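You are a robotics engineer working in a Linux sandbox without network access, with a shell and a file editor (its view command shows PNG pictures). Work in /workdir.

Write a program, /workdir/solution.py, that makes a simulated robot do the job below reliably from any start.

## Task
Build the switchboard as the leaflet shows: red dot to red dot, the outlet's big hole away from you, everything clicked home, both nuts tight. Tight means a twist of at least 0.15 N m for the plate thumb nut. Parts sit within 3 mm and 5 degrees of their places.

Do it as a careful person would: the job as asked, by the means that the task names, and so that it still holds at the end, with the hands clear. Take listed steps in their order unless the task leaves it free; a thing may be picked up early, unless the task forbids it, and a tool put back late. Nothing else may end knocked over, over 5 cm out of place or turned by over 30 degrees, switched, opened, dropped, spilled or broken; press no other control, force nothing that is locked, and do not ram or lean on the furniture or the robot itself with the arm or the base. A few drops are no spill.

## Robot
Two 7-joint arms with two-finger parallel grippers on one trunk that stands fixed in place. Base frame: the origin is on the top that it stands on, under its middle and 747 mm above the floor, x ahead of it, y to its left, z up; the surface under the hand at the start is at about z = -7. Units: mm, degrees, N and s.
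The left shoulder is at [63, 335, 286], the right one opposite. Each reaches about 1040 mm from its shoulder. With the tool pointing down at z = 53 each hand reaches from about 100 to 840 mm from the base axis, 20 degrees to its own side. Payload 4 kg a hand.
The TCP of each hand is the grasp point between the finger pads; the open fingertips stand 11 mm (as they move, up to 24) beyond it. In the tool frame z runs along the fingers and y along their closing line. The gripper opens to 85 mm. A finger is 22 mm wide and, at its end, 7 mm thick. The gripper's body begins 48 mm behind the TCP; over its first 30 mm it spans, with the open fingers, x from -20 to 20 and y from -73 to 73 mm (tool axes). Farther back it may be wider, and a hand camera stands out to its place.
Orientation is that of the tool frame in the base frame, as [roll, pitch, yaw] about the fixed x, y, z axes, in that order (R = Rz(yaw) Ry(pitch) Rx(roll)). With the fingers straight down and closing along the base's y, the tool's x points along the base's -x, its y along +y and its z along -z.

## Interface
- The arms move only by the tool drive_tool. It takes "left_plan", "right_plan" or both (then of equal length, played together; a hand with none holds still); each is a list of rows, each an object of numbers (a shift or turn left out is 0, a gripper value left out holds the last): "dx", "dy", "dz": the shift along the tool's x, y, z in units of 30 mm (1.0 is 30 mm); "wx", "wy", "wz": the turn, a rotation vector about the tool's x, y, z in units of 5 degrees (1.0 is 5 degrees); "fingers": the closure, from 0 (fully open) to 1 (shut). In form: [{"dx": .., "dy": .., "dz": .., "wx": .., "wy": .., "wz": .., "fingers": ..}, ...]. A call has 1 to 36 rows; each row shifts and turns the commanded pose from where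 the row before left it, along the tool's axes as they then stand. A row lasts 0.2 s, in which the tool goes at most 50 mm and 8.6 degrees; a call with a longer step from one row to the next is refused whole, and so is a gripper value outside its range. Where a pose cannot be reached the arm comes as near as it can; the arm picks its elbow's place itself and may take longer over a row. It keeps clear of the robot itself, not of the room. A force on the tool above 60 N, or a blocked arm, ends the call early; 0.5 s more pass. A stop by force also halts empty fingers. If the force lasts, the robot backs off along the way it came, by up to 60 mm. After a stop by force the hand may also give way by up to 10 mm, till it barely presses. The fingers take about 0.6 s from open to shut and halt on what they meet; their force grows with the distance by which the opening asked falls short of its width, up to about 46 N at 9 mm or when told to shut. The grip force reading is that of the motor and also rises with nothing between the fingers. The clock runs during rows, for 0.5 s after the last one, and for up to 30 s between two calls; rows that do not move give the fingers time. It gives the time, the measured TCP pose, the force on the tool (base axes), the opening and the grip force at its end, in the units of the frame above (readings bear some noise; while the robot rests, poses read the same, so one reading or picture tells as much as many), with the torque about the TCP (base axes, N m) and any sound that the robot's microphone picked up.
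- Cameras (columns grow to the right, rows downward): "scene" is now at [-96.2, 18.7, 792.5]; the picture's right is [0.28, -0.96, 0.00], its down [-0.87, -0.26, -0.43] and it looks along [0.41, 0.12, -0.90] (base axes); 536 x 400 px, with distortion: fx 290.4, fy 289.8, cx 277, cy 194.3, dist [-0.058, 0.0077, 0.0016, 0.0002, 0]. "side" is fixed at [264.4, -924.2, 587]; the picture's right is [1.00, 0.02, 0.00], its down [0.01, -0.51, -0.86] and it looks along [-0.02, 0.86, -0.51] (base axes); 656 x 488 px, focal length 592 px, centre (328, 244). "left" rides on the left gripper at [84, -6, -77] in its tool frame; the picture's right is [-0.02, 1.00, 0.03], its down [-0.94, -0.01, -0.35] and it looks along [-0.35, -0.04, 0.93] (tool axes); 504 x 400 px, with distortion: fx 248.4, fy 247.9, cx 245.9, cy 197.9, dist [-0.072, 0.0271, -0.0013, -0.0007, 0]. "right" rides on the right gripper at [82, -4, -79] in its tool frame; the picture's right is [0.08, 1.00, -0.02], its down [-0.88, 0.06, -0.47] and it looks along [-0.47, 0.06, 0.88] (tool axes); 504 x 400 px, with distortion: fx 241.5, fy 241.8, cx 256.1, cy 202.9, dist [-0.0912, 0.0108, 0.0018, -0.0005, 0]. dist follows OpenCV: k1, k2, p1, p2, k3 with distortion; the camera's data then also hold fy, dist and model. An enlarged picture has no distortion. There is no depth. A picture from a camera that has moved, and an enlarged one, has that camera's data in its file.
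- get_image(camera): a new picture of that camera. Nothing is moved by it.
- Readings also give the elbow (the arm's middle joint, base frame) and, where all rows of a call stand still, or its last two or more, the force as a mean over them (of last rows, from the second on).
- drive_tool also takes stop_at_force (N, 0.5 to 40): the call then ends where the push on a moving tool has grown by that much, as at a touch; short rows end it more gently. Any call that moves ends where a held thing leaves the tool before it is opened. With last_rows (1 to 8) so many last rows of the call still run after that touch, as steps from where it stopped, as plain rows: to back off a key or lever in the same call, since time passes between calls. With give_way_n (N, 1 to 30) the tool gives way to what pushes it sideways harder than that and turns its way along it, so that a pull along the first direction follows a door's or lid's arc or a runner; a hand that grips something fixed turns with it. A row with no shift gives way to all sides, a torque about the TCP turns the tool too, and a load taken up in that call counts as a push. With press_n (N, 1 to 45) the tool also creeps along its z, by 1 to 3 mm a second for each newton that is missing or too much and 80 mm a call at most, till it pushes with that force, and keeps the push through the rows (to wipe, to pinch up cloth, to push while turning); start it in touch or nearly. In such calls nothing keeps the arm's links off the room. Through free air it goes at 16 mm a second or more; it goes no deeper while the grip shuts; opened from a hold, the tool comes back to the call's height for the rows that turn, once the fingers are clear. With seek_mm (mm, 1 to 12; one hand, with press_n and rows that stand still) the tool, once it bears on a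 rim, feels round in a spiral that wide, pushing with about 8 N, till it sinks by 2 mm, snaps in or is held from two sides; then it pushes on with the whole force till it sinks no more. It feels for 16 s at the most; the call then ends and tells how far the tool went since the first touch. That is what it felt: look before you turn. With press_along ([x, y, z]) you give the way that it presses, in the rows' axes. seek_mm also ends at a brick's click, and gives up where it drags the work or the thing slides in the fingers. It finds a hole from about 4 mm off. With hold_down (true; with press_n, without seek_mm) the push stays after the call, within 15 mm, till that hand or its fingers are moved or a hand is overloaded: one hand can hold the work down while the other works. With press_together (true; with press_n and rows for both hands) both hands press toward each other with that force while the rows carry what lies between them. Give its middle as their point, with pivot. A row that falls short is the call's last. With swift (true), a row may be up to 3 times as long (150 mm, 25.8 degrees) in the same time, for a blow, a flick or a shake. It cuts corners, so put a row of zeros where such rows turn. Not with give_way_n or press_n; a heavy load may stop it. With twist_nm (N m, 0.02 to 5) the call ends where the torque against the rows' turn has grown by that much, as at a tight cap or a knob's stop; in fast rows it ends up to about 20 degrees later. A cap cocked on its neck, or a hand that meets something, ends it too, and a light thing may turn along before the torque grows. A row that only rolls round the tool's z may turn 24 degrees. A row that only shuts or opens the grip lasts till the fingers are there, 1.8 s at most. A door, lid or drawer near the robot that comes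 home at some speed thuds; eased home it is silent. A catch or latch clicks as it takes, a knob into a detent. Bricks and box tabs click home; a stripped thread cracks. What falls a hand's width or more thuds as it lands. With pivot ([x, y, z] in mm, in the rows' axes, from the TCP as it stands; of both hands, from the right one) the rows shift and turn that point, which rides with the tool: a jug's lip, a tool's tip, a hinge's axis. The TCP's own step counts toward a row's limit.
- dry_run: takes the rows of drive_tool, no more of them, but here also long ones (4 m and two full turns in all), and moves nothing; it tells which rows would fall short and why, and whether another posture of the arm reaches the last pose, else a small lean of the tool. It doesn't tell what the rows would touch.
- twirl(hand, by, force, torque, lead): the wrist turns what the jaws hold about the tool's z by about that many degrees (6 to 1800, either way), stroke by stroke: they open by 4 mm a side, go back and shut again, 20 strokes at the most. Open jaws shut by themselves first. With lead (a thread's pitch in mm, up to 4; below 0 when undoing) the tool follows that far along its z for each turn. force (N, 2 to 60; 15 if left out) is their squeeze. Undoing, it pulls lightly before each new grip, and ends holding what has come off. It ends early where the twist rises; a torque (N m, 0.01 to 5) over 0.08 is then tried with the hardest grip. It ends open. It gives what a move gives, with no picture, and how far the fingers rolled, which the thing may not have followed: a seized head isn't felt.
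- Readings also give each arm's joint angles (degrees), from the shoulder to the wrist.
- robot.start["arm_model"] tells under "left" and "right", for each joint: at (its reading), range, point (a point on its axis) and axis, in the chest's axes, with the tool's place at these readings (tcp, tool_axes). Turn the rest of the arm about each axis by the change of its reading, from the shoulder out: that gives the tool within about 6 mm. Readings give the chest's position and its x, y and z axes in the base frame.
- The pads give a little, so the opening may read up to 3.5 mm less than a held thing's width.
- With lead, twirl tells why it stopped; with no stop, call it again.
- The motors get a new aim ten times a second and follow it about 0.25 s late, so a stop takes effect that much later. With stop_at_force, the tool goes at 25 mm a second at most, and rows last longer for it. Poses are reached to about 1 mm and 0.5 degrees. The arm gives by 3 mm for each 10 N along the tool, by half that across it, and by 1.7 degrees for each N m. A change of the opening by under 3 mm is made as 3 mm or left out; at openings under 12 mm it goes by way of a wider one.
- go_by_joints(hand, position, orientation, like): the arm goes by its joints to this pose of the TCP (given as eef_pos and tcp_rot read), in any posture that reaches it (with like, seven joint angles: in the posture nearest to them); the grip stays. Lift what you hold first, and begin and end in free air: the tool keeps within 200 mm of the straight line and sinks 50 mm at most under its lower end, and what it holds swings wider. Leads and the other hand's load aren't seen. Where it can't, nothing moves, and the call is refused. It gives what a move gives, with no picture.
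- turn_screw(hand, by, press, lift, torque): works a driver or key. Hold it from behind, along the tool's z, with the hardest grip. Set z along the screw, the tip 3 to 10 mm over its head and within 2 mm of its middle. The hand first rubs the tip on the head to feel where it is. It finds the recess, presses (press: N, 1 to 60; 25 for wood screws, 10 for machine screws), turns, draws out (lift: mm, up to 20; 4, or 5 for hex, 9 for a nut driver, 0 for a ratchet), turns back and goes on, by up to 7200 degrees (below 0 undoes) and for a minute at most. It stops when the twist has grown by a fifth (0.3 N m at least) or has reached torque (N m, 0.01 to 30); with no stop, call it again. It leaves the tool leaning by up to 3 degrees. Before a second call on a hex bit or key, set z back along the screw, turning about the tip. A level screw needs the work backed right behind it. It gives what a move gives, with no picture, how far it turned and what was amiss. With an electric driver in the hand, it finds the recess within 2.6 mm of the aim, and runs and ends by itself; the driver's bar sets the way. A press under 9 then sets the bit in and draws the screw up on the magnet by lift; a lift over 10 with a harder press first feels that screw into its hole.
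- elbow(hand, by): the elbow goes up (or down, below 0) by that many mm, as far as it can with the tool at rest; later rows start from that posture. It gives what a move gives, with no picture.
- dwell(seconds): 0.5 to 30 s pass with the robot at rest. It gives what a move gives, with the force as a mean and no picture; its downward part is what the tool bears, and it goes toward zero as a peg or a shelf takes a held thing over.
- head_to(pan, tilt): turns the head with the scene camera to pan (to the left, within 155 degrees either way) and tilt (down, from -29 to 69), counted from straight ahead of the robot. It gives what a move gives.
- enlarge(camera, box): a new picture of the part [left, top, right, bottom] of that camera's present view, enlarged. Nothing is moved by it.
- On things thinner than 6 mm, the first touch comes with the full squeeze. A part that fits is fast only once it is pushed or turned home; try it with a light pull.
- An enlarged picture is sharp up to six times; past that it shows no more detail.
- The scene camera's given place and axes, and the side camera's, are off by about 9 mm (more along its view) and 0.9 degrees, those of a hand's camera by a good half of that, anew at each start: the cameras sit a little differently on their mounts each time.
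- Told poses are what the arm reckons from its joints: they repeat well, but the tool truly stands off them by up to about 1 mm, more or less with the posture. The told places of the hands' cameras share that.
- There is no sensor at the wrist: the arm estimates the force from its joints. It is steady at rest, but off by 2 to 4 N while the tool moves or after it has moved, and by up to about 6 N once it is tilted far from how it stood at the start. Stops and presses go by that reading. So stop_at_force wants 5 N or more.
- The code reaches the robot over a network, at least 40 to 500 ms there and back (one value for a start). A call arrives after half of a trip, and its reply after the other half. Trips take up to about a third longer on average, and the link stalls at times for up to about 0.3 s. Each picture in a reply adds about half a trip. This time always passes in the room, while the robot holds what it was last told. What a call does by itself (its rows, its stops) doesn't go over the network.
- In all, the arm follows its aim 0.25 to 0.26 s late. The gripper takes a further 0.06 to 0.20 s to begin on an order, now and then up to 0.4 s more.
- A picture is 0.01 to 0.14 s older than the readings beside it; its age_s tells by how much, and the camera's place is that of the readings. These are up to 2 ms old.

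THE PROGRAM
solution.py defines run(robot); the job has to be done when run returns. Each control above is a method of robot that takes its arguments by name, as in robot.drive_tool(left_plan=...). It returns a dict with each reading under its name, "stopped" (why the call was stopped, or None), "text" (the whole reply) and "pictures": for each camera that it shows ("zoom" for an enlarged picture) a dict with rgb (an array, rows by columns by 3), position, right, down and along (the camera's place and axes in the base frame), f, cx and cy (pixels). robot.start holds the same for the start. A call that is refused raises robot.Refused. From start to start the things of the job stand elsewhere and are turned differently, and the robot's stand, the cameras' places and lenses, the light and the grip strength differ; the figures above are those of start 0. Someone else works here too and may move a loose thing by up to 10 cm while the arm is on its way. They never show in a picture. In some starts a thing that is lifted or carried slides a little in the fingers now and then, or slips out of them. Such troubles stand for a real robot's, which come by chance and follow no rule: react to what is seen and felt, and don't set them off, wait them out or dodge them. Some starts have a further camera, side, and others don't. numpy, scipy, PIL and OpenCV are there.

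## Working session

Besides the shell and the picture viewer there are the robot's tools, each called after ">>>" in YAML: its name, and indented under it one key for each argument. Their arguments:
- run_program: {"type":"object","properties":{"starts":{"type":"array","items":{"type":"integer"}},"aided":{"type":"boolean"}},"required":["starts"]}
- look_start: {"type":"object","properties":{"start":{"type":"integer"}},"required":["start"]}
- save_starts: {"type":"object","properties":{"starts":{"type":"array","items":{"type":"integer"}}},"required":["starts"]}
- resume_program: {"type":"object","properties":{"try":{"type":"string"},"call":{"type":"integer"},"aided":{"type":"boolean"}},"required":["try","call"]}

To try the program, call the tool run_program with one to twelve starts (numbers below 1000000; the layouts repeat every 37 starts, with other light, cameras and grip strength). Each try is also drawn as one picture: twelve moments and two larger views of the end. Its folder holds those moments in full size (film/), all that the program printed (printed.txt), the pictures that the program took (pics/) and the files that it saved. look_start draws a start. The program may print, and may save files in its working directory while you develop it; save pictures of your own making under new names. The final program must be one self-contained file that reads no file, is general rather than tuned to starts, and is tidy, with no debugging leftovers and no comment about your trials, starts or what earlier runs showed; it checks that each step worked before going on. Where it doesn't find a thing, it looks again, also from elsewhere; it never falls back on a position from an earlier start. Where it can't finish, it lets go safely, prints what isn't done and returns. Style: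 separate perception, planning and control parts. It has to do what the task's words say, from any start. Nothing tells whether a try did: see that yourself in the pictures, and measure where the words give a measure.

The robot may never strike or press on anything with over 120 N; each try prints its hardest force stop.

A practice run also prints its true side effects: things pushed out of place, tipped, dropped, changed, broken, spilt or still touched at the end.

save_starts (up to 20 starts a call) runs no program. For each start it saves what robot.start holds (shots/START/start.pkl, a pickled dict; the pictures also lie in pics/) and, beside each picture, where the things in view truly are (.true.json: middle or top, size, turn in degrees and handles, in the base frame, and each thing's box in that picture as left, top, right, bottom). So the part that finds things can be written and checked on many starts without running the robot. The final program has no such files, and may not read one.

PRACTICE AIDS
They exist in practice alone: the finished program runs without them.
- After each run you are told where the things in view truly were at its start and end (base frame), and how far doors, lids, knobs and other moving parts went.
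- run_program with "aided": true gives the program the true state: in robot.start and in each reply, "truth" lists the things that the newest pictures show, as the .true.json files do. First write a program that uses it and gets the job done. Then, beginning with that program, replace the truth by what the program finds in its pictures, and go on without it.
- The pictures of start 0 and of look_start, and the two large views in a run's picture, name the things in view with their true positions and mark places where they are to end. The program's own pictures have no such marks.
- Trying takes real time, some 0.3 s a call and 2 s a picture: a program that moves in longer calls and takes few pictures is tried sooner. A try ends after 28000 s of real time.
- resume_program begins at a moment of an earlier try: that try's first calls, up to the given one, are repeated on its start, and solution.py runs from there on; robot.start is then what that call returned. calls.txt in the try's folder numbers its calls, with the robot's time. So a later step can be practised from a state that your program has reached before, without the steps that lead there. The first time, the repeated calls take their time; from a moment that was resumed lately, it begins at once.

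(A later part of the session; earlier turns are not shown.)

View /workdir/tmp/m.png

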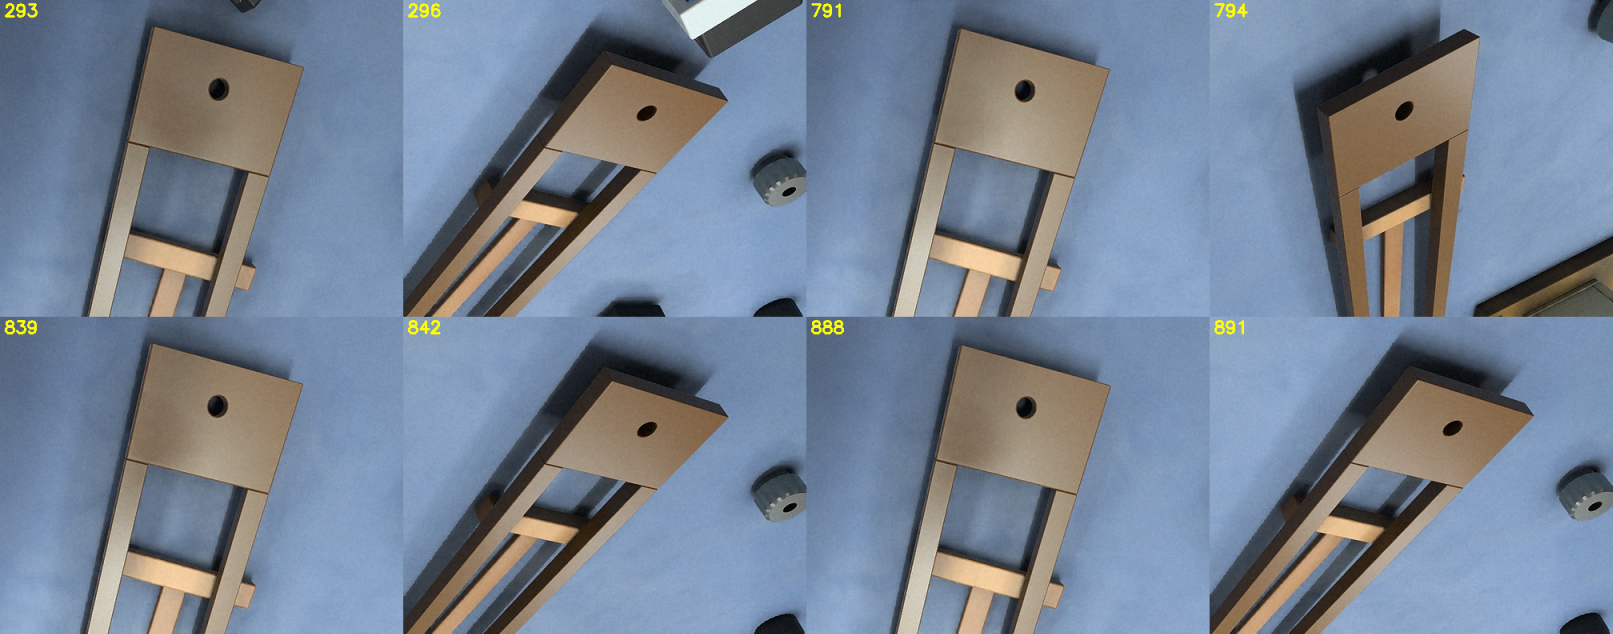

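```bash
cd /workdir && wc -l src/* && cat mk.sh && cat dev/rec.py && cat dev/l.sh
```

```text
   117 src/a_head.py
   235 src/b_solid.py
   132 src/c_view.py
    85 src/d_calib.py
   134 src/e_fit.py
   163 src/f_survey.py
   244 src/g_recognise.py
   116 src/h_scene.py
    74 src/k_kin.py
   143 src/l_room.py
   225 src/n_plan.py
   201 src/p_arm.py
   231 src/q_look.py
   256 src/r_handle.py
    37 src/s_job.py
  2393 total
#!/bin/bash
# offline library and development solution
cd /workdir
( cat src/[a-z]_*.py; echo; echo "def log(*a): print('   ',*a)"; echo "def check(s): return ''" ) > tmp/lib.py
cat src/[a-z]_*.py dev/rec.py "$@" > solution.py
python -m pyflakes solution.py 2>/dev/null | grep -v "^solution.py:.*_" ; python -m py_compile solution.py


# ---- development only: log and record views
import sys as _sys, pickle as _pickle, time as _time, builtins as _b, resource as _res, traceback as _tb
_out=open('out.txt','w',buffering=1); np.set_printoptions(suppress=True,precision=1,linewidth=200)
_LINK=[None];_VIEWS=open('views.pkl','wb');_N=[0];_TRUTH=[[]];_CREW=[None]
_NAME={'fuse module':'fuse','indicator module':'indicator','outlet module':'outlet','switch module':'switch','bell push module':'bell push','fan regulator module':'regulator','fuse carrier':'carrier','regulator cap':'cap','plate thumb nut':'nut','module grid':'grid','face plate':'plate'}
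_CAP=[4500,7,0]
_acc=Fitter.accept
def _ac(self,part,step): _acc(self,part,step);_CAP[2]=0;log('ACCEPT',step.name)
Fitter.accept=_ac
def log(*a):
    t=_LINK[0].reading['time'] if _LINK[0] else 0
    _b.print(f'[{t:.0f} c{_N[0]}]',*a,file=_out)
def print(*a):
    log('PRINT',*a);_CAP[2]+=1
    if not str(a[0]).startswith('Trying'): _b.print(*a)
def check(s):
    m=apply(s.pose,s.kind.middle)
    if not _TRUTH[0]: return ''
    t=min(_TRUTH[0],key=lambda t:norm(m-t['centre']));n=_NAME.get(t['name'],t['name'])
    return f"T{'' if n==s.kind.name else ' WRONG '+n} {m-t['centre']} tilt {t.get('tilt')}" if norm(m-t['centre'])<25 else 'T none'
_call=Link.call
def _c(self,control,**k):
    _LINK[0]=self;_N[0]+=1
    if self.reading['time']>_CAP[0] or _CAP[2]>_CAP[1]: raise SystemExit('dev cap')
    try: r=_call(self,control,**k)
    except Trouble as e: log(' REFUSED',str(e)[:200]);raise
    self.last=r
    if r.get('truth') is not None and r.get('pictures'):
        t=r['truth'];_TRUTH[0]=t['things'] if isinstance(t,dict) else t
    if control not in('enlarge','get_image','dry_run'):
        ex=[x[:230] for x in r['text'].split('\n') if x and not x.startswith(('left_','right_','chest','head pan','time','left j','right j','truth'))]
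        if ex: log('  ..',*ex)
    return r
Link.call=_c
_photo=Arm.photograph
def _p(self,*a,**k):
    v=_photo(self,*a,**k);v.id=_N[0];r=self.link.last
    cv2.imwrite(f'v{v.id:04d}.png',v.rgb[...,::-1],[cv2.IMWRITE_PNG_COMPRESSION,1])
    f=_sys._getframe(1);tag=[]
    while f and len(tag)<8: tag.append(f.f_code.co_name);f=f.f_back
    sc=_CREW[0].scene if _CREW[0] else None
    _pickle.dump(dict(id=v.id,arm=self.name,tag=tag,pic={k:x for k,x in r['pictures']['zoom'].items() if k!='rgb'},tool=self.pose,width=self.width,joints=self.joints,pose=v.pose,args=a,truth=r.get('truth'),time=self.link.reading['time'],
      load=self.load and (self.load.kind.name,self.load.within),scale=sc and sc.box.kind.scale,level=sc and sc.level,parts=sc and [(p.kind.name,p.pose,p.fitted) for p in sc.parts],palette=self.palette and vars(self.palette)),_VIEWS);_VIEWS.flush()
    return v
Arm.photograph=_p
_move=Arm.move
def _m(self,*a,**k):
    try: _move(self,*a,**k)
    finally: log(' mv',self.name,_sys._getframe(1).f_code.co_name,len(a),self.pose[:3,3],'err',self.pose[:3,3]-a[-1][:3,3],'%.2f'%gap(self.pose,a[-1])[1],self.joints.astype(int))
Arm.move=_m
_tp=Arm.take_posture
def _t(self,p):
    _tp(self,p);log(' posture',self.name,self.joints.astype(int),'err',self.pose[:3,3]-p[:3,3])
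Arm.take_posture=_t
_cf=Arm.can_follow
def _f(self,poses):
    r=_cf(self,poses)
    if not r: log(' NOFOLLOW',self.name,len(poses),poses[-1][:3,3],str(self.link.last.get(f'{self.name} hand would fall short'))[:200])
    return r
Arm.can_follow=_f
_ci=Crew.__init__
def _i(self,robot): _ci(self,robot);_CREW[0]=self
Crew.__init__=_i
def _state(name):
    c=_CREW[0];sc=c.scene
    _pickle.dump(dict(call=_N[0],scale=sc.box.kind.scale,level=sc.level,parts=[(p.kind.name,p.pose,p.fitted) for p in sc.parts],lost=[(p.kind.name,p.pose,p.fitted) for p in sc.lost],working=c.working and c.working.name,
      arms={a.name:dict(mount=a.calibration.mount,zeros=a.calibration.zeros,palette=vars(a.palette),aim=a.aim,joints=a.joints,lens=a.lens.pose) for a in c.arms}),open(name,'wb'))
_adv=Fitter.advance
def _a(self,part,step,whim):
    if not hasattr(self,'saved'):
        self.saved=1;np.savez_compressed('maps.npz',furniture=self.scene.furniture,top=self.scene.top,free=self.scene.free)
    _state(f's{_N[0]:04d}.pkl')
    log('ADVANCE',step.name,part.middle,'rss',_res.getrusage(0).ru_maxrss//1024,'cpu',round(_time.process_time()))
    return _adv(self,part,step,whim)
Fitter.advance=_a
_run=run
def run(robot):
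    _pickle.dump({k:v for k,v in robot.start.items() if k!='pictures'},open('start.pkl','wb'))
    try: _run(robot)
    except SystemExit: print('DEV CAP')
    except Exception: log(_tb.format_exc());raise
    log('END rss',_res.getrusage(0).ru_maxrss//1024,'cpu',round(_time.process_time()))
#!/bin/bash
# short log of a run
grep -v " mv \| odd \| posture \| still \| note .* T \[\|stopped in row.*changed by as much\| confirm .* s \(0.[89]\|1\)\| grip \|trimmed\| laid False\| ADVANCE \|NOFOLLOW\|heard: snap\| load .* s \(0.[89]\|1\)\| align .* 0\.[789][0-9]* [0-9]*$" /workdir/runs/$1/out.txt | sed 's/array//g;s/\[ */[/g;s/  */ /g' | cut -c1-${2:-150}
```

```bash
cd /workdir && cat src/a_head.py src/b_solid.py src/c_view.py
```

```text
"""Builds the modular switchboard with two arms.

Layout of this file: geometry helpers, the shapes of the parts, perception,
planning, control, and last the job itself. Units are mm, degrees and N.
"""
import collections
import contextlib
import functools
import itertools

import cv2
import numpy as np
from scipy import ndimage
from scipy.optimize import least_squares
from scipy.spatial import ConvexHull
from scipy.spatial.transform import Rotation

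HANDS = ("left", "right")
UP = np.array([0.0, 0.0, 1.0])


class Trouble(Exception):
    """A step didn't work."""


class NoView(Trouble):
    """No camera can be brought to see a place."""


# =============================================================================
# Geometry helpers. A pose is a 4 x 4 matrix.
# =============================================================================

def shift(x=0.0, y=0.0, z=0.0):
    pose = np.eye(4)
    pose[:3, 3] = x, y, z
    return pose


def turn(x=0.0, y=0.0, z=0.0):
    """Pose of a rotation vector."""
    pose = np.eye(4)
    pose[:3, :3] = cv2.Rodrigues(np.radians([x, y, z], dtype=float))[0]
    return pose


def poses_of(rotations, points=0.0):
    """A stack of poses."""
    poses = np.tile(np.eye(4), (len(rotations), 1, 1))
    poses[:, :3, :3], poses[:, :3, 3] = rotations.as_matrix(), points
    return poses


def turns(vectors, points=0.0):
    return poses_of(Rotation.from_rotvec(vectors, degrees=True), points)


def turn_of(pose):
    """Rotation vector of a pose."""
    return Rotation.from_matrix(pose[..., :3, :3]).as_rotvec(degrees=True)


def inverse(pose):
    return np.linalg.inv(pose)


def apply(pose, points):
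    """Points moved by a pose, or by each of a stack of poses."""
    if pose.ndim == 2:
        return np.asarray(points, float) @ pose[:3, :3].T + pose[:3, 3]
    return points @ pose[:, :3, :3].transpose(0, 2, 1) + pose[:, None, :3, 3]


def norm(vectors):
    return np.linalg.norm(vectors, axis=-1)


def unit(vectors):
    return vectors / np.maximum(norm(vectors), 1e-9)[..., None]


def wrap(angle, period=360.0):
    return (angle + period / 2) % period - period / 2


def heading(vector):
    return np.degrees(np.arctan2(vector[1], vector[0]))


def angle_between(a, b):
    return np.degrees(np.arccos(np.clip(np.sum(unit(a) * unit(b), axis=-1), -1, 1)))


def gap(a, b):
    """Distance and angle between two poses."""
    return norm(a[:3, 3] - b[:3, 3]), norm(turn_of(inverse(a) @ b))


def blend(a, b, share):
    """The pose that share of the way from a to b."""
    pose = a @ turn(*(turn_of(inverse(a) @ b) * share))
    pose[:3, 3] = a[:3, 3] + (b[:3, 3] - a[:3, 3]) * share
    return pose


def subdivide(poses, step, angle):
    """A path through the poses in steps no longer than given."""
    path = [poses[0]]
    for before, after in zip(poses, poses[1:]):
        count = int(max(np.divide(gap(before, after), (step, angle)))) + 1
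        path += [blend(before, after, k / count) for k in range(1, count + 1)]
    return path


def pointing_down(point, azimuth, lean=0.0):
    """Tool pose with the camera's side toward azimuth; a lean above 0 raises that side."""
    return shift(*point) @ turn(z=azimuth) @ turn(x=180) @ turn(y=lean)


# =============================================================================
# Shapes
# =============================================================================

class Solid:
    """A convex piece of one colour. Edges are rounded by `fillet`; `creases` are sharp edges."""

    def __init__(self, corners, colour, fillet=0.0, creases=()):
        self.corners = np.asarray(corners, float)
        self.colour, self.fillet, self.creases = colour, fillet, list(creases)
        self.core = self.corners - fillet * np.sign(self.corners - self.corners.mean(axis=0))

    def planes(self):
        return np.unique(ConvexHull(self.corners).equations.round(5), axis=0)

    def hit(self, eye, rays):
        """Distance along each ray to the solid (inf for a miss) and the face's normal."""
        slope = rays @ self.planes[:, :3].T
        reach = -(self.planes[:, :3] @ eye + self.planes[:, 3]) / np.where(slope == 0, 1e-12, slope)
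        entry = np.where(slope < 0, reach, -np.inf)
        near, far = entry.max(axis=1), np.where(slope >= 0, reach, np.inf).min(axis=1)
        return np.where((near < far) & (near > 0), near, np.inf), self.planes[entry.argmax(axis=1), :3]

    def moved(self, pose):
        return Solid(apply(pose, self.corners), self.colour, self.fillet, self.creases)

    def scaled(self, scale):
        return Solid(self.corners * scale, self.colour, self.fillet * scale, self.creases)


def block(x, y, z, colour, fillet=0.0, sharp=False):
    """A box; each extent is a (low, high) pair or a width about zero."""
    spans = [(-s / 2, s / 2) if np.isscalar(s) else s for s in (x, y, z)]
    creases = [(1, 3), (5, 7), (1, 5), (3, 7)] if sharp else ()
    return Solid(list(itertools.product(*spans)), colour, fillet, creases)


def turned(profile, colour, x=0.0, y=0.0):
    """A round piece from its (diameter, height) pairs."""
    angles = np.linspace(0, 2 * np.pi, 24, endpoint=False)
    return Solid([(x + d / 2 * np.cos(a), y + d / 2 * np.sin(a), z) for d, z in profile for a in angles], colour)


def spot(diameter, x, y, z, colour):
    return turned([(diameter, z - 0.05), (diameter, z + 0.05)], colour, x, y)


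def skin(solids, spacing):
    """Points on the corners, edges and faces of solids, about that far apart."""
    points = [solid.corners for solid in solids]
    for solid in solids:
        for triangle in solid.corners[ConvexHull(solid.corners).simplices]:
            count = int(np.ceil(norm(triangle - np.roll(triangle, 1, axis=0)).max() / spacing * 1.5))
            shares = np.array([(i, j, count - i - j) for i in range(count + 1) for j in range(count + 1 - i)])
            points.append(shares[np.argsort(shares.min(axis=1))] @ triangle / count)
    points = np.vstack(points)
    return points[np.unique(np.rint(points / spacing), axis=0, return_index=True)[1]]


def tip_reach(width):
    """How far the fingertips stand beyond the TCP at this opening."""
    return np.sqrt(56.0 ** 2 - (width / 2 - 6.5) ** 2) - 31.9


@functools.cache
def finger_shape(width, slack=0.0):
    """Pads, their backs, and two pairs of knuckles, in the tool frame."""
    tip, half = tip_reach(width), width / 2
    return [block(depth + 2 * slack, sorted((side * (half + inner - slack), side * (half + outer + slack))),
                  (tip - back - slack, tip - front + slack), "dark")
            for depth, inner, outer, front, back in ((22, 0, 7, 0, 37), (15, 7, 13, 7, 42),
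                                                     (39, 1, 14, 36, 50), (39, 0, 32, 42, 64))
            for side in (-1, 1)]


@functools.cache
def hand_points(width):
    """Points of the fingers, and of the rest of the hand with its camera, in the tool frame."""
    fingers = finger_shape(width)
    body = [block(40, 112 + width / 2.5, (-85, -48), "dark"), turned([(70, -84), (88, -98), (90, -165)], "dark"),
            block((-47, -20), 34, (-118, -80), "dark"), block((30, 72), 92, (-160, -135), "dark"),
            Solid([(x, y, z) for y in (-18, 18) for x, z in ((40, -108), (66, -75), (92, -64), (102, -90))], "dark")]
    return skin(fingers[:4], 5.0), skin(fingers[4:] + body, 13.0)


def trunk_shape():
    """The robot's fixed parts: the head's post and the arms' columns."""
    solids = [turned([(110, -12), (102, 8), (102, 48)], "robot"), block(76, 66, (48, 92), "robot"),
              block((-120, 56), 64, (92, 114), "robot")]
    for z in range(110, 780, 60):
        solids.append(block((2 - z / 4 - 12, 2 - z / 4 + 46), 42, (z, z + 60), "robot"))
    for y in (-330, 330):
        solids.append(block((4, 116), (y - 56, y + 56), (-12, 2), "robot"))
        solids += [turned([(96, z), (96, z + 55)], "robot", 60, y) for z in range(0, 330, 55)]
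    return solids


def frame_shape(outer, window, z, colour):
    """Four bars round a window; both are given as (length, width)."""
    solids = []
    for side in (-0.5, 0.5):
        solids.append(block(sorted((side * window[0], side * outer[0])), outer[1], z, colour, sharp=True))
        solids.append(block(window[0], sorted((side * window[1], side * outer[1])), z, colour, sharp=True))
    return solids


TRUNK = trunk_shape()
SHOULDERS = [turned([(130, z), (130, z + 60)], "robot", 60, y) for y in (-330, 330) for z in (220, 280)]
PITCH, STUD_X, LETTERING_Y = 23.71, 169.4, -51.0
DOT_X = {"box": 195.7, "grid": 153.4}
SHEET, HEAD, BOX_HEIGHT, BOARD_HEIGHT = 8.06, 14.1, 34.3, 11.8

# The leaflet: the modules from the red dot on, with their places in pitches, and all steps in their order.
ROW = [("fuse", -5.5), ("indicator", -4.5), ("outlet", -3), *(("switch", k - 1.5) for k in range(5)),
       ("bell push", 3.5), ("regulator", 5)]
Step = collections.namedtuple("Step", "name base x z clicks")
STEPS = [Step("grid", "box", 0, 0, False),
         *(Step(name, "grid", place * PITCH, SHEET, True) for name, place in ROW),
         Step("plate", "grid", 0, SHEET, False),
         Step("cap", "grid", 5 * PITCH, SHEET + HEAD, True),
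         Step("carrier", "grid", -5.5 * PITCH, SHEET + HEAD + 12.1, True),
         Step("nut", "box", -STUD_X, 2 * SHEET, False),
         Step("nut", "box", STUD_X, 2 * SHEET, False)]


class Kind:
    """A sort of part. Its z points up when it is fitted, and its origin lies on its seat.

    grip: the block by which it is held. lowest: how far down the fingertips may be as it is fitted.
    entry: how far it sinks into its place. turns: the turns about z that leave it the same; None if round.
    """

    def __init__(self, name, scale, solids, grip, lowest, entry, turns):
        self.name, self.scale, self.lowest, self.entry, self.turns = name, scale, lowest, entry * scale, turns
        self.solids = [solid.scaled(scale) for solid in solids]
        self.corners = np.vstack([solid.corners for solid in self.solids])
        self.middle = (self.corners.min(axis=0) + self.corners.max(axis=0)) / 2
        self.size = np.ptp(self.corners, axis=0)
        self.grip_middle = grip.corners.mean(axis=0) * scale
        self.grip_size = np.ptp(grip.corners, axis=0) * scale
        self.long = self.size[0] > 200
        self.entered = 5.0 if self.long else self.entry - (0.7 if name == "nut" else 2.0)
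        self.in_row = any(name == module for module, _ in ROW)

    def skin(self):
        return skin(self.solids, 9.0)

    def specks(self):
        """Points strewn evenly over the outside: places, normals times area, and colours."""
        faces = [(solid.corners[corners], plane[:3], solid.colour) for solid in self.solids
                 for hull in [ConvexHull(solid.corners)] for corners, plane in zip(hull.simplices, hull.equations)]
        triangles, normals, colours = map(np.array, zip(*faces))
        sides = triangles[:, 1:] - triangles[:, :1]
        areas = np.cumsum(norm(np.cross(sides[:, 0], sides[:, 1])) / 2)
        count = 3000 if self.long else 800
        draws = np.outer(np.arange(1, count + 1), [0.8191725, 0.6710436, 0.5497005]) % 1
        face = np.searchsorted(areas, draws[:, 0] * areas[-1])
        shares = np.where(draws[:, 1:].sum(axis=1, keepdims=True) > 1, 1 - draws[:, 1:], draws[:, 1:])
        points = triangles[face, 0] + np.einsum("ni,nij->nj", shares, sides[face])
        outside = np.all([np.any((points + 0.04 * normals[face]) @ solid.planes[:, :3].T + solid.planes[:, 3] > 0, 1)
                          for solid in self.solids], axis=0)
        return points[outside], normals[face][outside] * areas[-1] / count, colours[face][outside]


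class Part:
    """One thing of the kit and where it is."""

    def __init__(self, kind, pose, fitted=False):
        self.kind, self.pose, self.fitted = kind, pose, fitted

    @property
    def middle(self):
        return apply(self.pose, self.kind.middle)

    @property
    def corners(self):
        return apply(self.pose, self.kind.corners)


def make_kinds(scale):
    """The kit's parts at a given scale."""
    kinds = {}

    def add(name, *shape):
        kinds[name] = Kind(name, scale, *shape)

    def module(name, units, face, turns):
        head = block(units * PITCH - 0.6, 40.3, (0, HEAD), "white", 0.8)
        body = block(units * PITCH - 4.5, 34.1, (-16.1, 0), "dark", 0.8)
        add(name, [body, head, *face], head, 3, 16.1, turns)

    def rocker(colour):
        return Solid([(x, y, HEAD + z) for x in (-8.8, 8.8) for y, z in ((-11.2, 0), (16.4, 0), (15.9, 4.4))], colour)

    holder = frame_shape((18.7, 34.9), (12.8, 29), (HEAD, 19.15), "dark")
    module("fuse", 1, [*holder, block(12.8, 29, (HEAD, HEAD + 0.2), "pocket")], (0, 180))
    module("indicator", 1, [block(16, 24, (HEAD - 1, 17.1), "red", 0.8)], (0, 180))
    module("outlet", 2, [spot(7, 0, 9.1, HEAD, "dark"), *(spot(5.2, x, -7, HEAD, "dark") for x in (-9.6, 9.6))], (0,))
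    module("switch", 1, [rocker("white")], (0,))
    module("bell push", 1, [rocker("blue")], (0,))
    module("regulator", 2, [turned([(6, HEAD), (6, 22.6), (4, 24.6)], "steel")], (0, 180))

    holes = [spot(7.4, x, 0, SHEET, "hole") for x in (-STUD_X, STUD_X)]
    bars = [block((k * PITCH - 1.7, k * PITCH + 1.7), 35, (0, SHEET), "grey", sharp=True)
            for k in (-5, -4, -2, -1, 0, 1, 2, 3, 4)]
    grid = frame_shape((369, 56.4), (281.2, 35), (0, SHEET), "grey") + bars
    add("grid", [*grid, *holes, spot(8.8, -DOT_X["grid"], 0, SHEET, "red")],
        block(369, 56.4, (0, SHEET), ""), 1.5, 23.5, (0,))
    plate = frame_shape((369, 60.5), (285, 41.9), (0, SHEET), "wood")
    add("plate", plate + holes, block(369, 60.5, (0, SHEET), ""), 1.5, 19.5, (0, 180))

    head = block(14.8, 30.8, (0, 9.7), "green", 1.2)
    carrier = [block(12, 28.2, (-12.1, 0), "green", 0.6), head]
    add("carrier", carrier, head, -1, 5.1, (0, 180))
    cap = [turned([(26.8, 0), (26.8, 11.8)], "dark"), turned([(24.7, 11.8), (24.7, 15.4), (23.2, 16.3)], "dark"),
           spot(8, 0, 0, 0, "hole")]
    add("cap", cap, block(26.7, 26.7, (0, 12), ""), 2.5, 10.5, None)
    nut = [turned([(21, 4), (22.6, 5), (22.6, 14.9), (20.2, 16)], "mirror"), spot(20.3, 0, 0, 16.1, "steel"),
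           turned([(17, 0.1), (17, 4)], "mirror"), spot(16.8, 0, 0, 0.1, "steel"),
           spot(6.55, 0, 0, 0, "hole"), spot(6.55, 0, 0, 16.2, "hole")]
    add("nut", nut, block(22.2, 22.2, (4, 16), ""), 4, 7.4, None)

    floor = -BOX_HEIGHT
    board = block(413.2, 124.9, (floor - BOARD_HEIGHT, floor), "wood", sharp=True)
    box = [board, block(294.6, 47, (floor, floor + 2), "cream"), spot(8.8, -DOT_X["box"], 0, floor, "red"),
           block(12 * PITCH, (-58.5, -34.5), (floor, floor + 0.1), "print"),
           *frame_shape((369, 60.5), (294.6, 47), (floor, 0), "cream"),
           *(turned([(5.8, 0), (5.8, 22), (4, 23.5)], "brass", x) for x in (-STUD_X, STUD_X))]
    add("box", box, board, 0, 0, (0,))
    return kinds


# =============================================================================
# Perception
# =============================================================================

def fill_hull(image, pixels, value):
    corners = np.rint(np.clip(pixels, -9999, 9999) * 16).astype(np.int32)
    cv2.fillConvexPoly(image, cv2.convexHull(corners), value, shift=4)


class View:
    """One picture with its camera. `others` are the known things about, as (pose, solids)."""

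    def __init__(self, picture, joints=None, palette=None):
        self.rgb, self.joints, self.palette = picture["rgb"], joints, palette
        self.told = shift(*picture["position"])
        axes = np.array([picture["right"], picture["down"], picture["along"]]).T
        self.told[:3, :3] = Rotation.from_matrix(axes).as_matrix()
        self.pose = self.told
        self.focal = np.array([picture["f"], picture.get("fy", picture["f"])], float)
        self.centre = np.array([picture["cx"], picture["cy"]], float) - 0.5
        self.dist = picture.get("dist")
        self.size = np.array(self.rgb.shape[1::-1])
        self.clear = np.ones(self.rgb.shape[:2], bool)
        self.others = []

    @property
    def eye(self):
        return self.pose[:3, 3]

    def colours(self):
        return Colours(self)

    def opponent(self):
        """The picture as brightness and two colour differences."""
        smooth = cv2.GaussianBlur(self.rgb.astype(np.float32), (0, 0), 1.0)
        return cv2.transform(smooth, np.array([[1 / 3] * 3, [-1.2, 0, 1.2], [-0.6, 1.2, -0.6]]))

    def forget(self):
        """Frees the memory of the colours, which can be worked out again."""
        vars(self).pop("colours", None)

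    def depth(self, points):
        return (np.asarray(points, float) - self.eye) @ self.pose[:3, 2]

    def project(self, points):
        local = (np.asarray(points, float) - self.eye) @ self.pose[:3, :3]
        flat = local[..., :2] / np.maximum(local[..., 2:], 1.0)
        if self.dist is not None:
            r2 = np.minimum(np.sum(flat ** 2, axis=-1, keepdims=True), 2.5)
            flat = flat * (1 + self.dist[0] * r2 + self.dist[1] * r2 ** 2)
        return flat * self.focal + self.centre

    def rays(self, pixels):
        flat = (np.asarray(pixels, float) - self.centre) / self.focal
        return unit(np.concatenate([flat, np.ones_like(flat[..., :1])], -1) @ self.pose[:3, :3].T)

    def on_level(self, pixels, z):
        """The points at height z that these pixels show."""
        rays = self.rays(pixels)
        return self.eye + rays * ((z - self.eye[2]) / np.minimum(rays[..., 2:], -1e-3))

    def cover(self, pose, solids):
        """Marks what these solids hide as not to be looked at."""
        covered = np.zeros(self.clear.shape, np.uint8)
        for solid in solids:
            corners = apply(pose, solid.corners)
            if self.depth(corners).min() > 5:
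                fill_hull(covered, self.project(corners), 1)
        self.clear &= covered == 0

    def shows(self, pixels, border=0.0):
        """Which pixels lie in the picture and aren't covered by the robot."""
        inside = np.all((pixels >= border) & (pixels <= self.size - 1 - border), axis=-1)
        return inside & self.pick(self.clear, pixels)

    def pick(self, image, pixels):
        index = np.clip(np.rint(pixels), 0, self.size - 1).astype(int)
        return image[index[..., 1], index[..., 0]]

    @staticmethod
    def sample(image, pixels):
        """Interpolates an image at a 2-D array of pixels."""
        pixels = np.clip(pixels, -9999, 9999).astype(np.float32)
        return cv2.remap(image, pixels[..., 0], pixels[..., 1], cv2.INTER_LINEAR,
                         borderMode=cv2.BORDER_REPLICATE)


def level_grid(pose, x_range, y_range, step):
    """Points of a pose's x-y plane, as an array of rows along x by columns along y."""
    x, y = np.meshgrid(np.arange(*x_range, step), np.arange(*y_range, step), indexing="ij")
    return apply(pose, np.stack([x, y, np.zeros_like(x)], -1))


def tint(rgb):
    """Brightness, blueness and greenness of a picture, all logarithmic."""
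    return cv2.transform(np.log(rgb.astype(np.float32) + 4), np.array([[1 / 3] * 3, [-1, 0, 1], [-0.5, 1, -0.5]]))


def ramp(values, zero, one):
    return np.clip((values - zero) / (one - zero), 0, 1)


class Palette:
    """How a camera shows the table top and plain grey, which it sees on the arms' columns."""

    def __init__(self, views):
        def tints(points):
            return np.vstack([view.pick(tint(cv2.blur(view.rgb, (3, 3))), pixels[view.shows(pixels, 2)])
                              for view in views for pixels in [view.project(points)]])

        columns = list(itertools.product((45, 60, 75), (-345, -330, -315, 315, 330, 345), range(50, 200, 10)))
        self.grey = np.median(tints(columns), axis=0) * np.float32([0, 1, 1])
        top = tints(level_grid(np.eye(4), (0, 450), (-450, 450), 8).reshape(-1, 3)) - self.grey
        self.table = np.median(top[top[:, 1] > np.percentile(top[:, 1], 70) / 2], axis=0)


class Colours:
    """What the pixels of a view look like; `table` and `wood` are shares from 0 to 1."""

    def __init__(self, view):
        smooth = cv2.GaussianBlur(view.rgb.astype(np.float32), (0, 0), 1.0)
        level, self.blue, self.green = cv2.split(tint(smooth) - view.palette.grey)
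        usual_level, table_blue, table_green = view.palette.table
        hue = ramp(self.blue, 0.4 * table_blue, 0.65 * table_blue) * ramp(np.abs(self.green - table_green), 0.14, 0.08)
        sure = (hue > 0.99) & view.clear
        self.light = level - (np.median(level[sure]) if sure.sum() > 2000 else usual_level)
        self.table = hue * ramp(self.light, -1.5, -1.1) * ramp(self.blue, table_blue + 0.3, table_blue + 0.15)
        self.wood = ramp(self.blue, -0.15, -0.3) * ramp(np.abs(self.green + 0.03), 0.3, 0.2)
```

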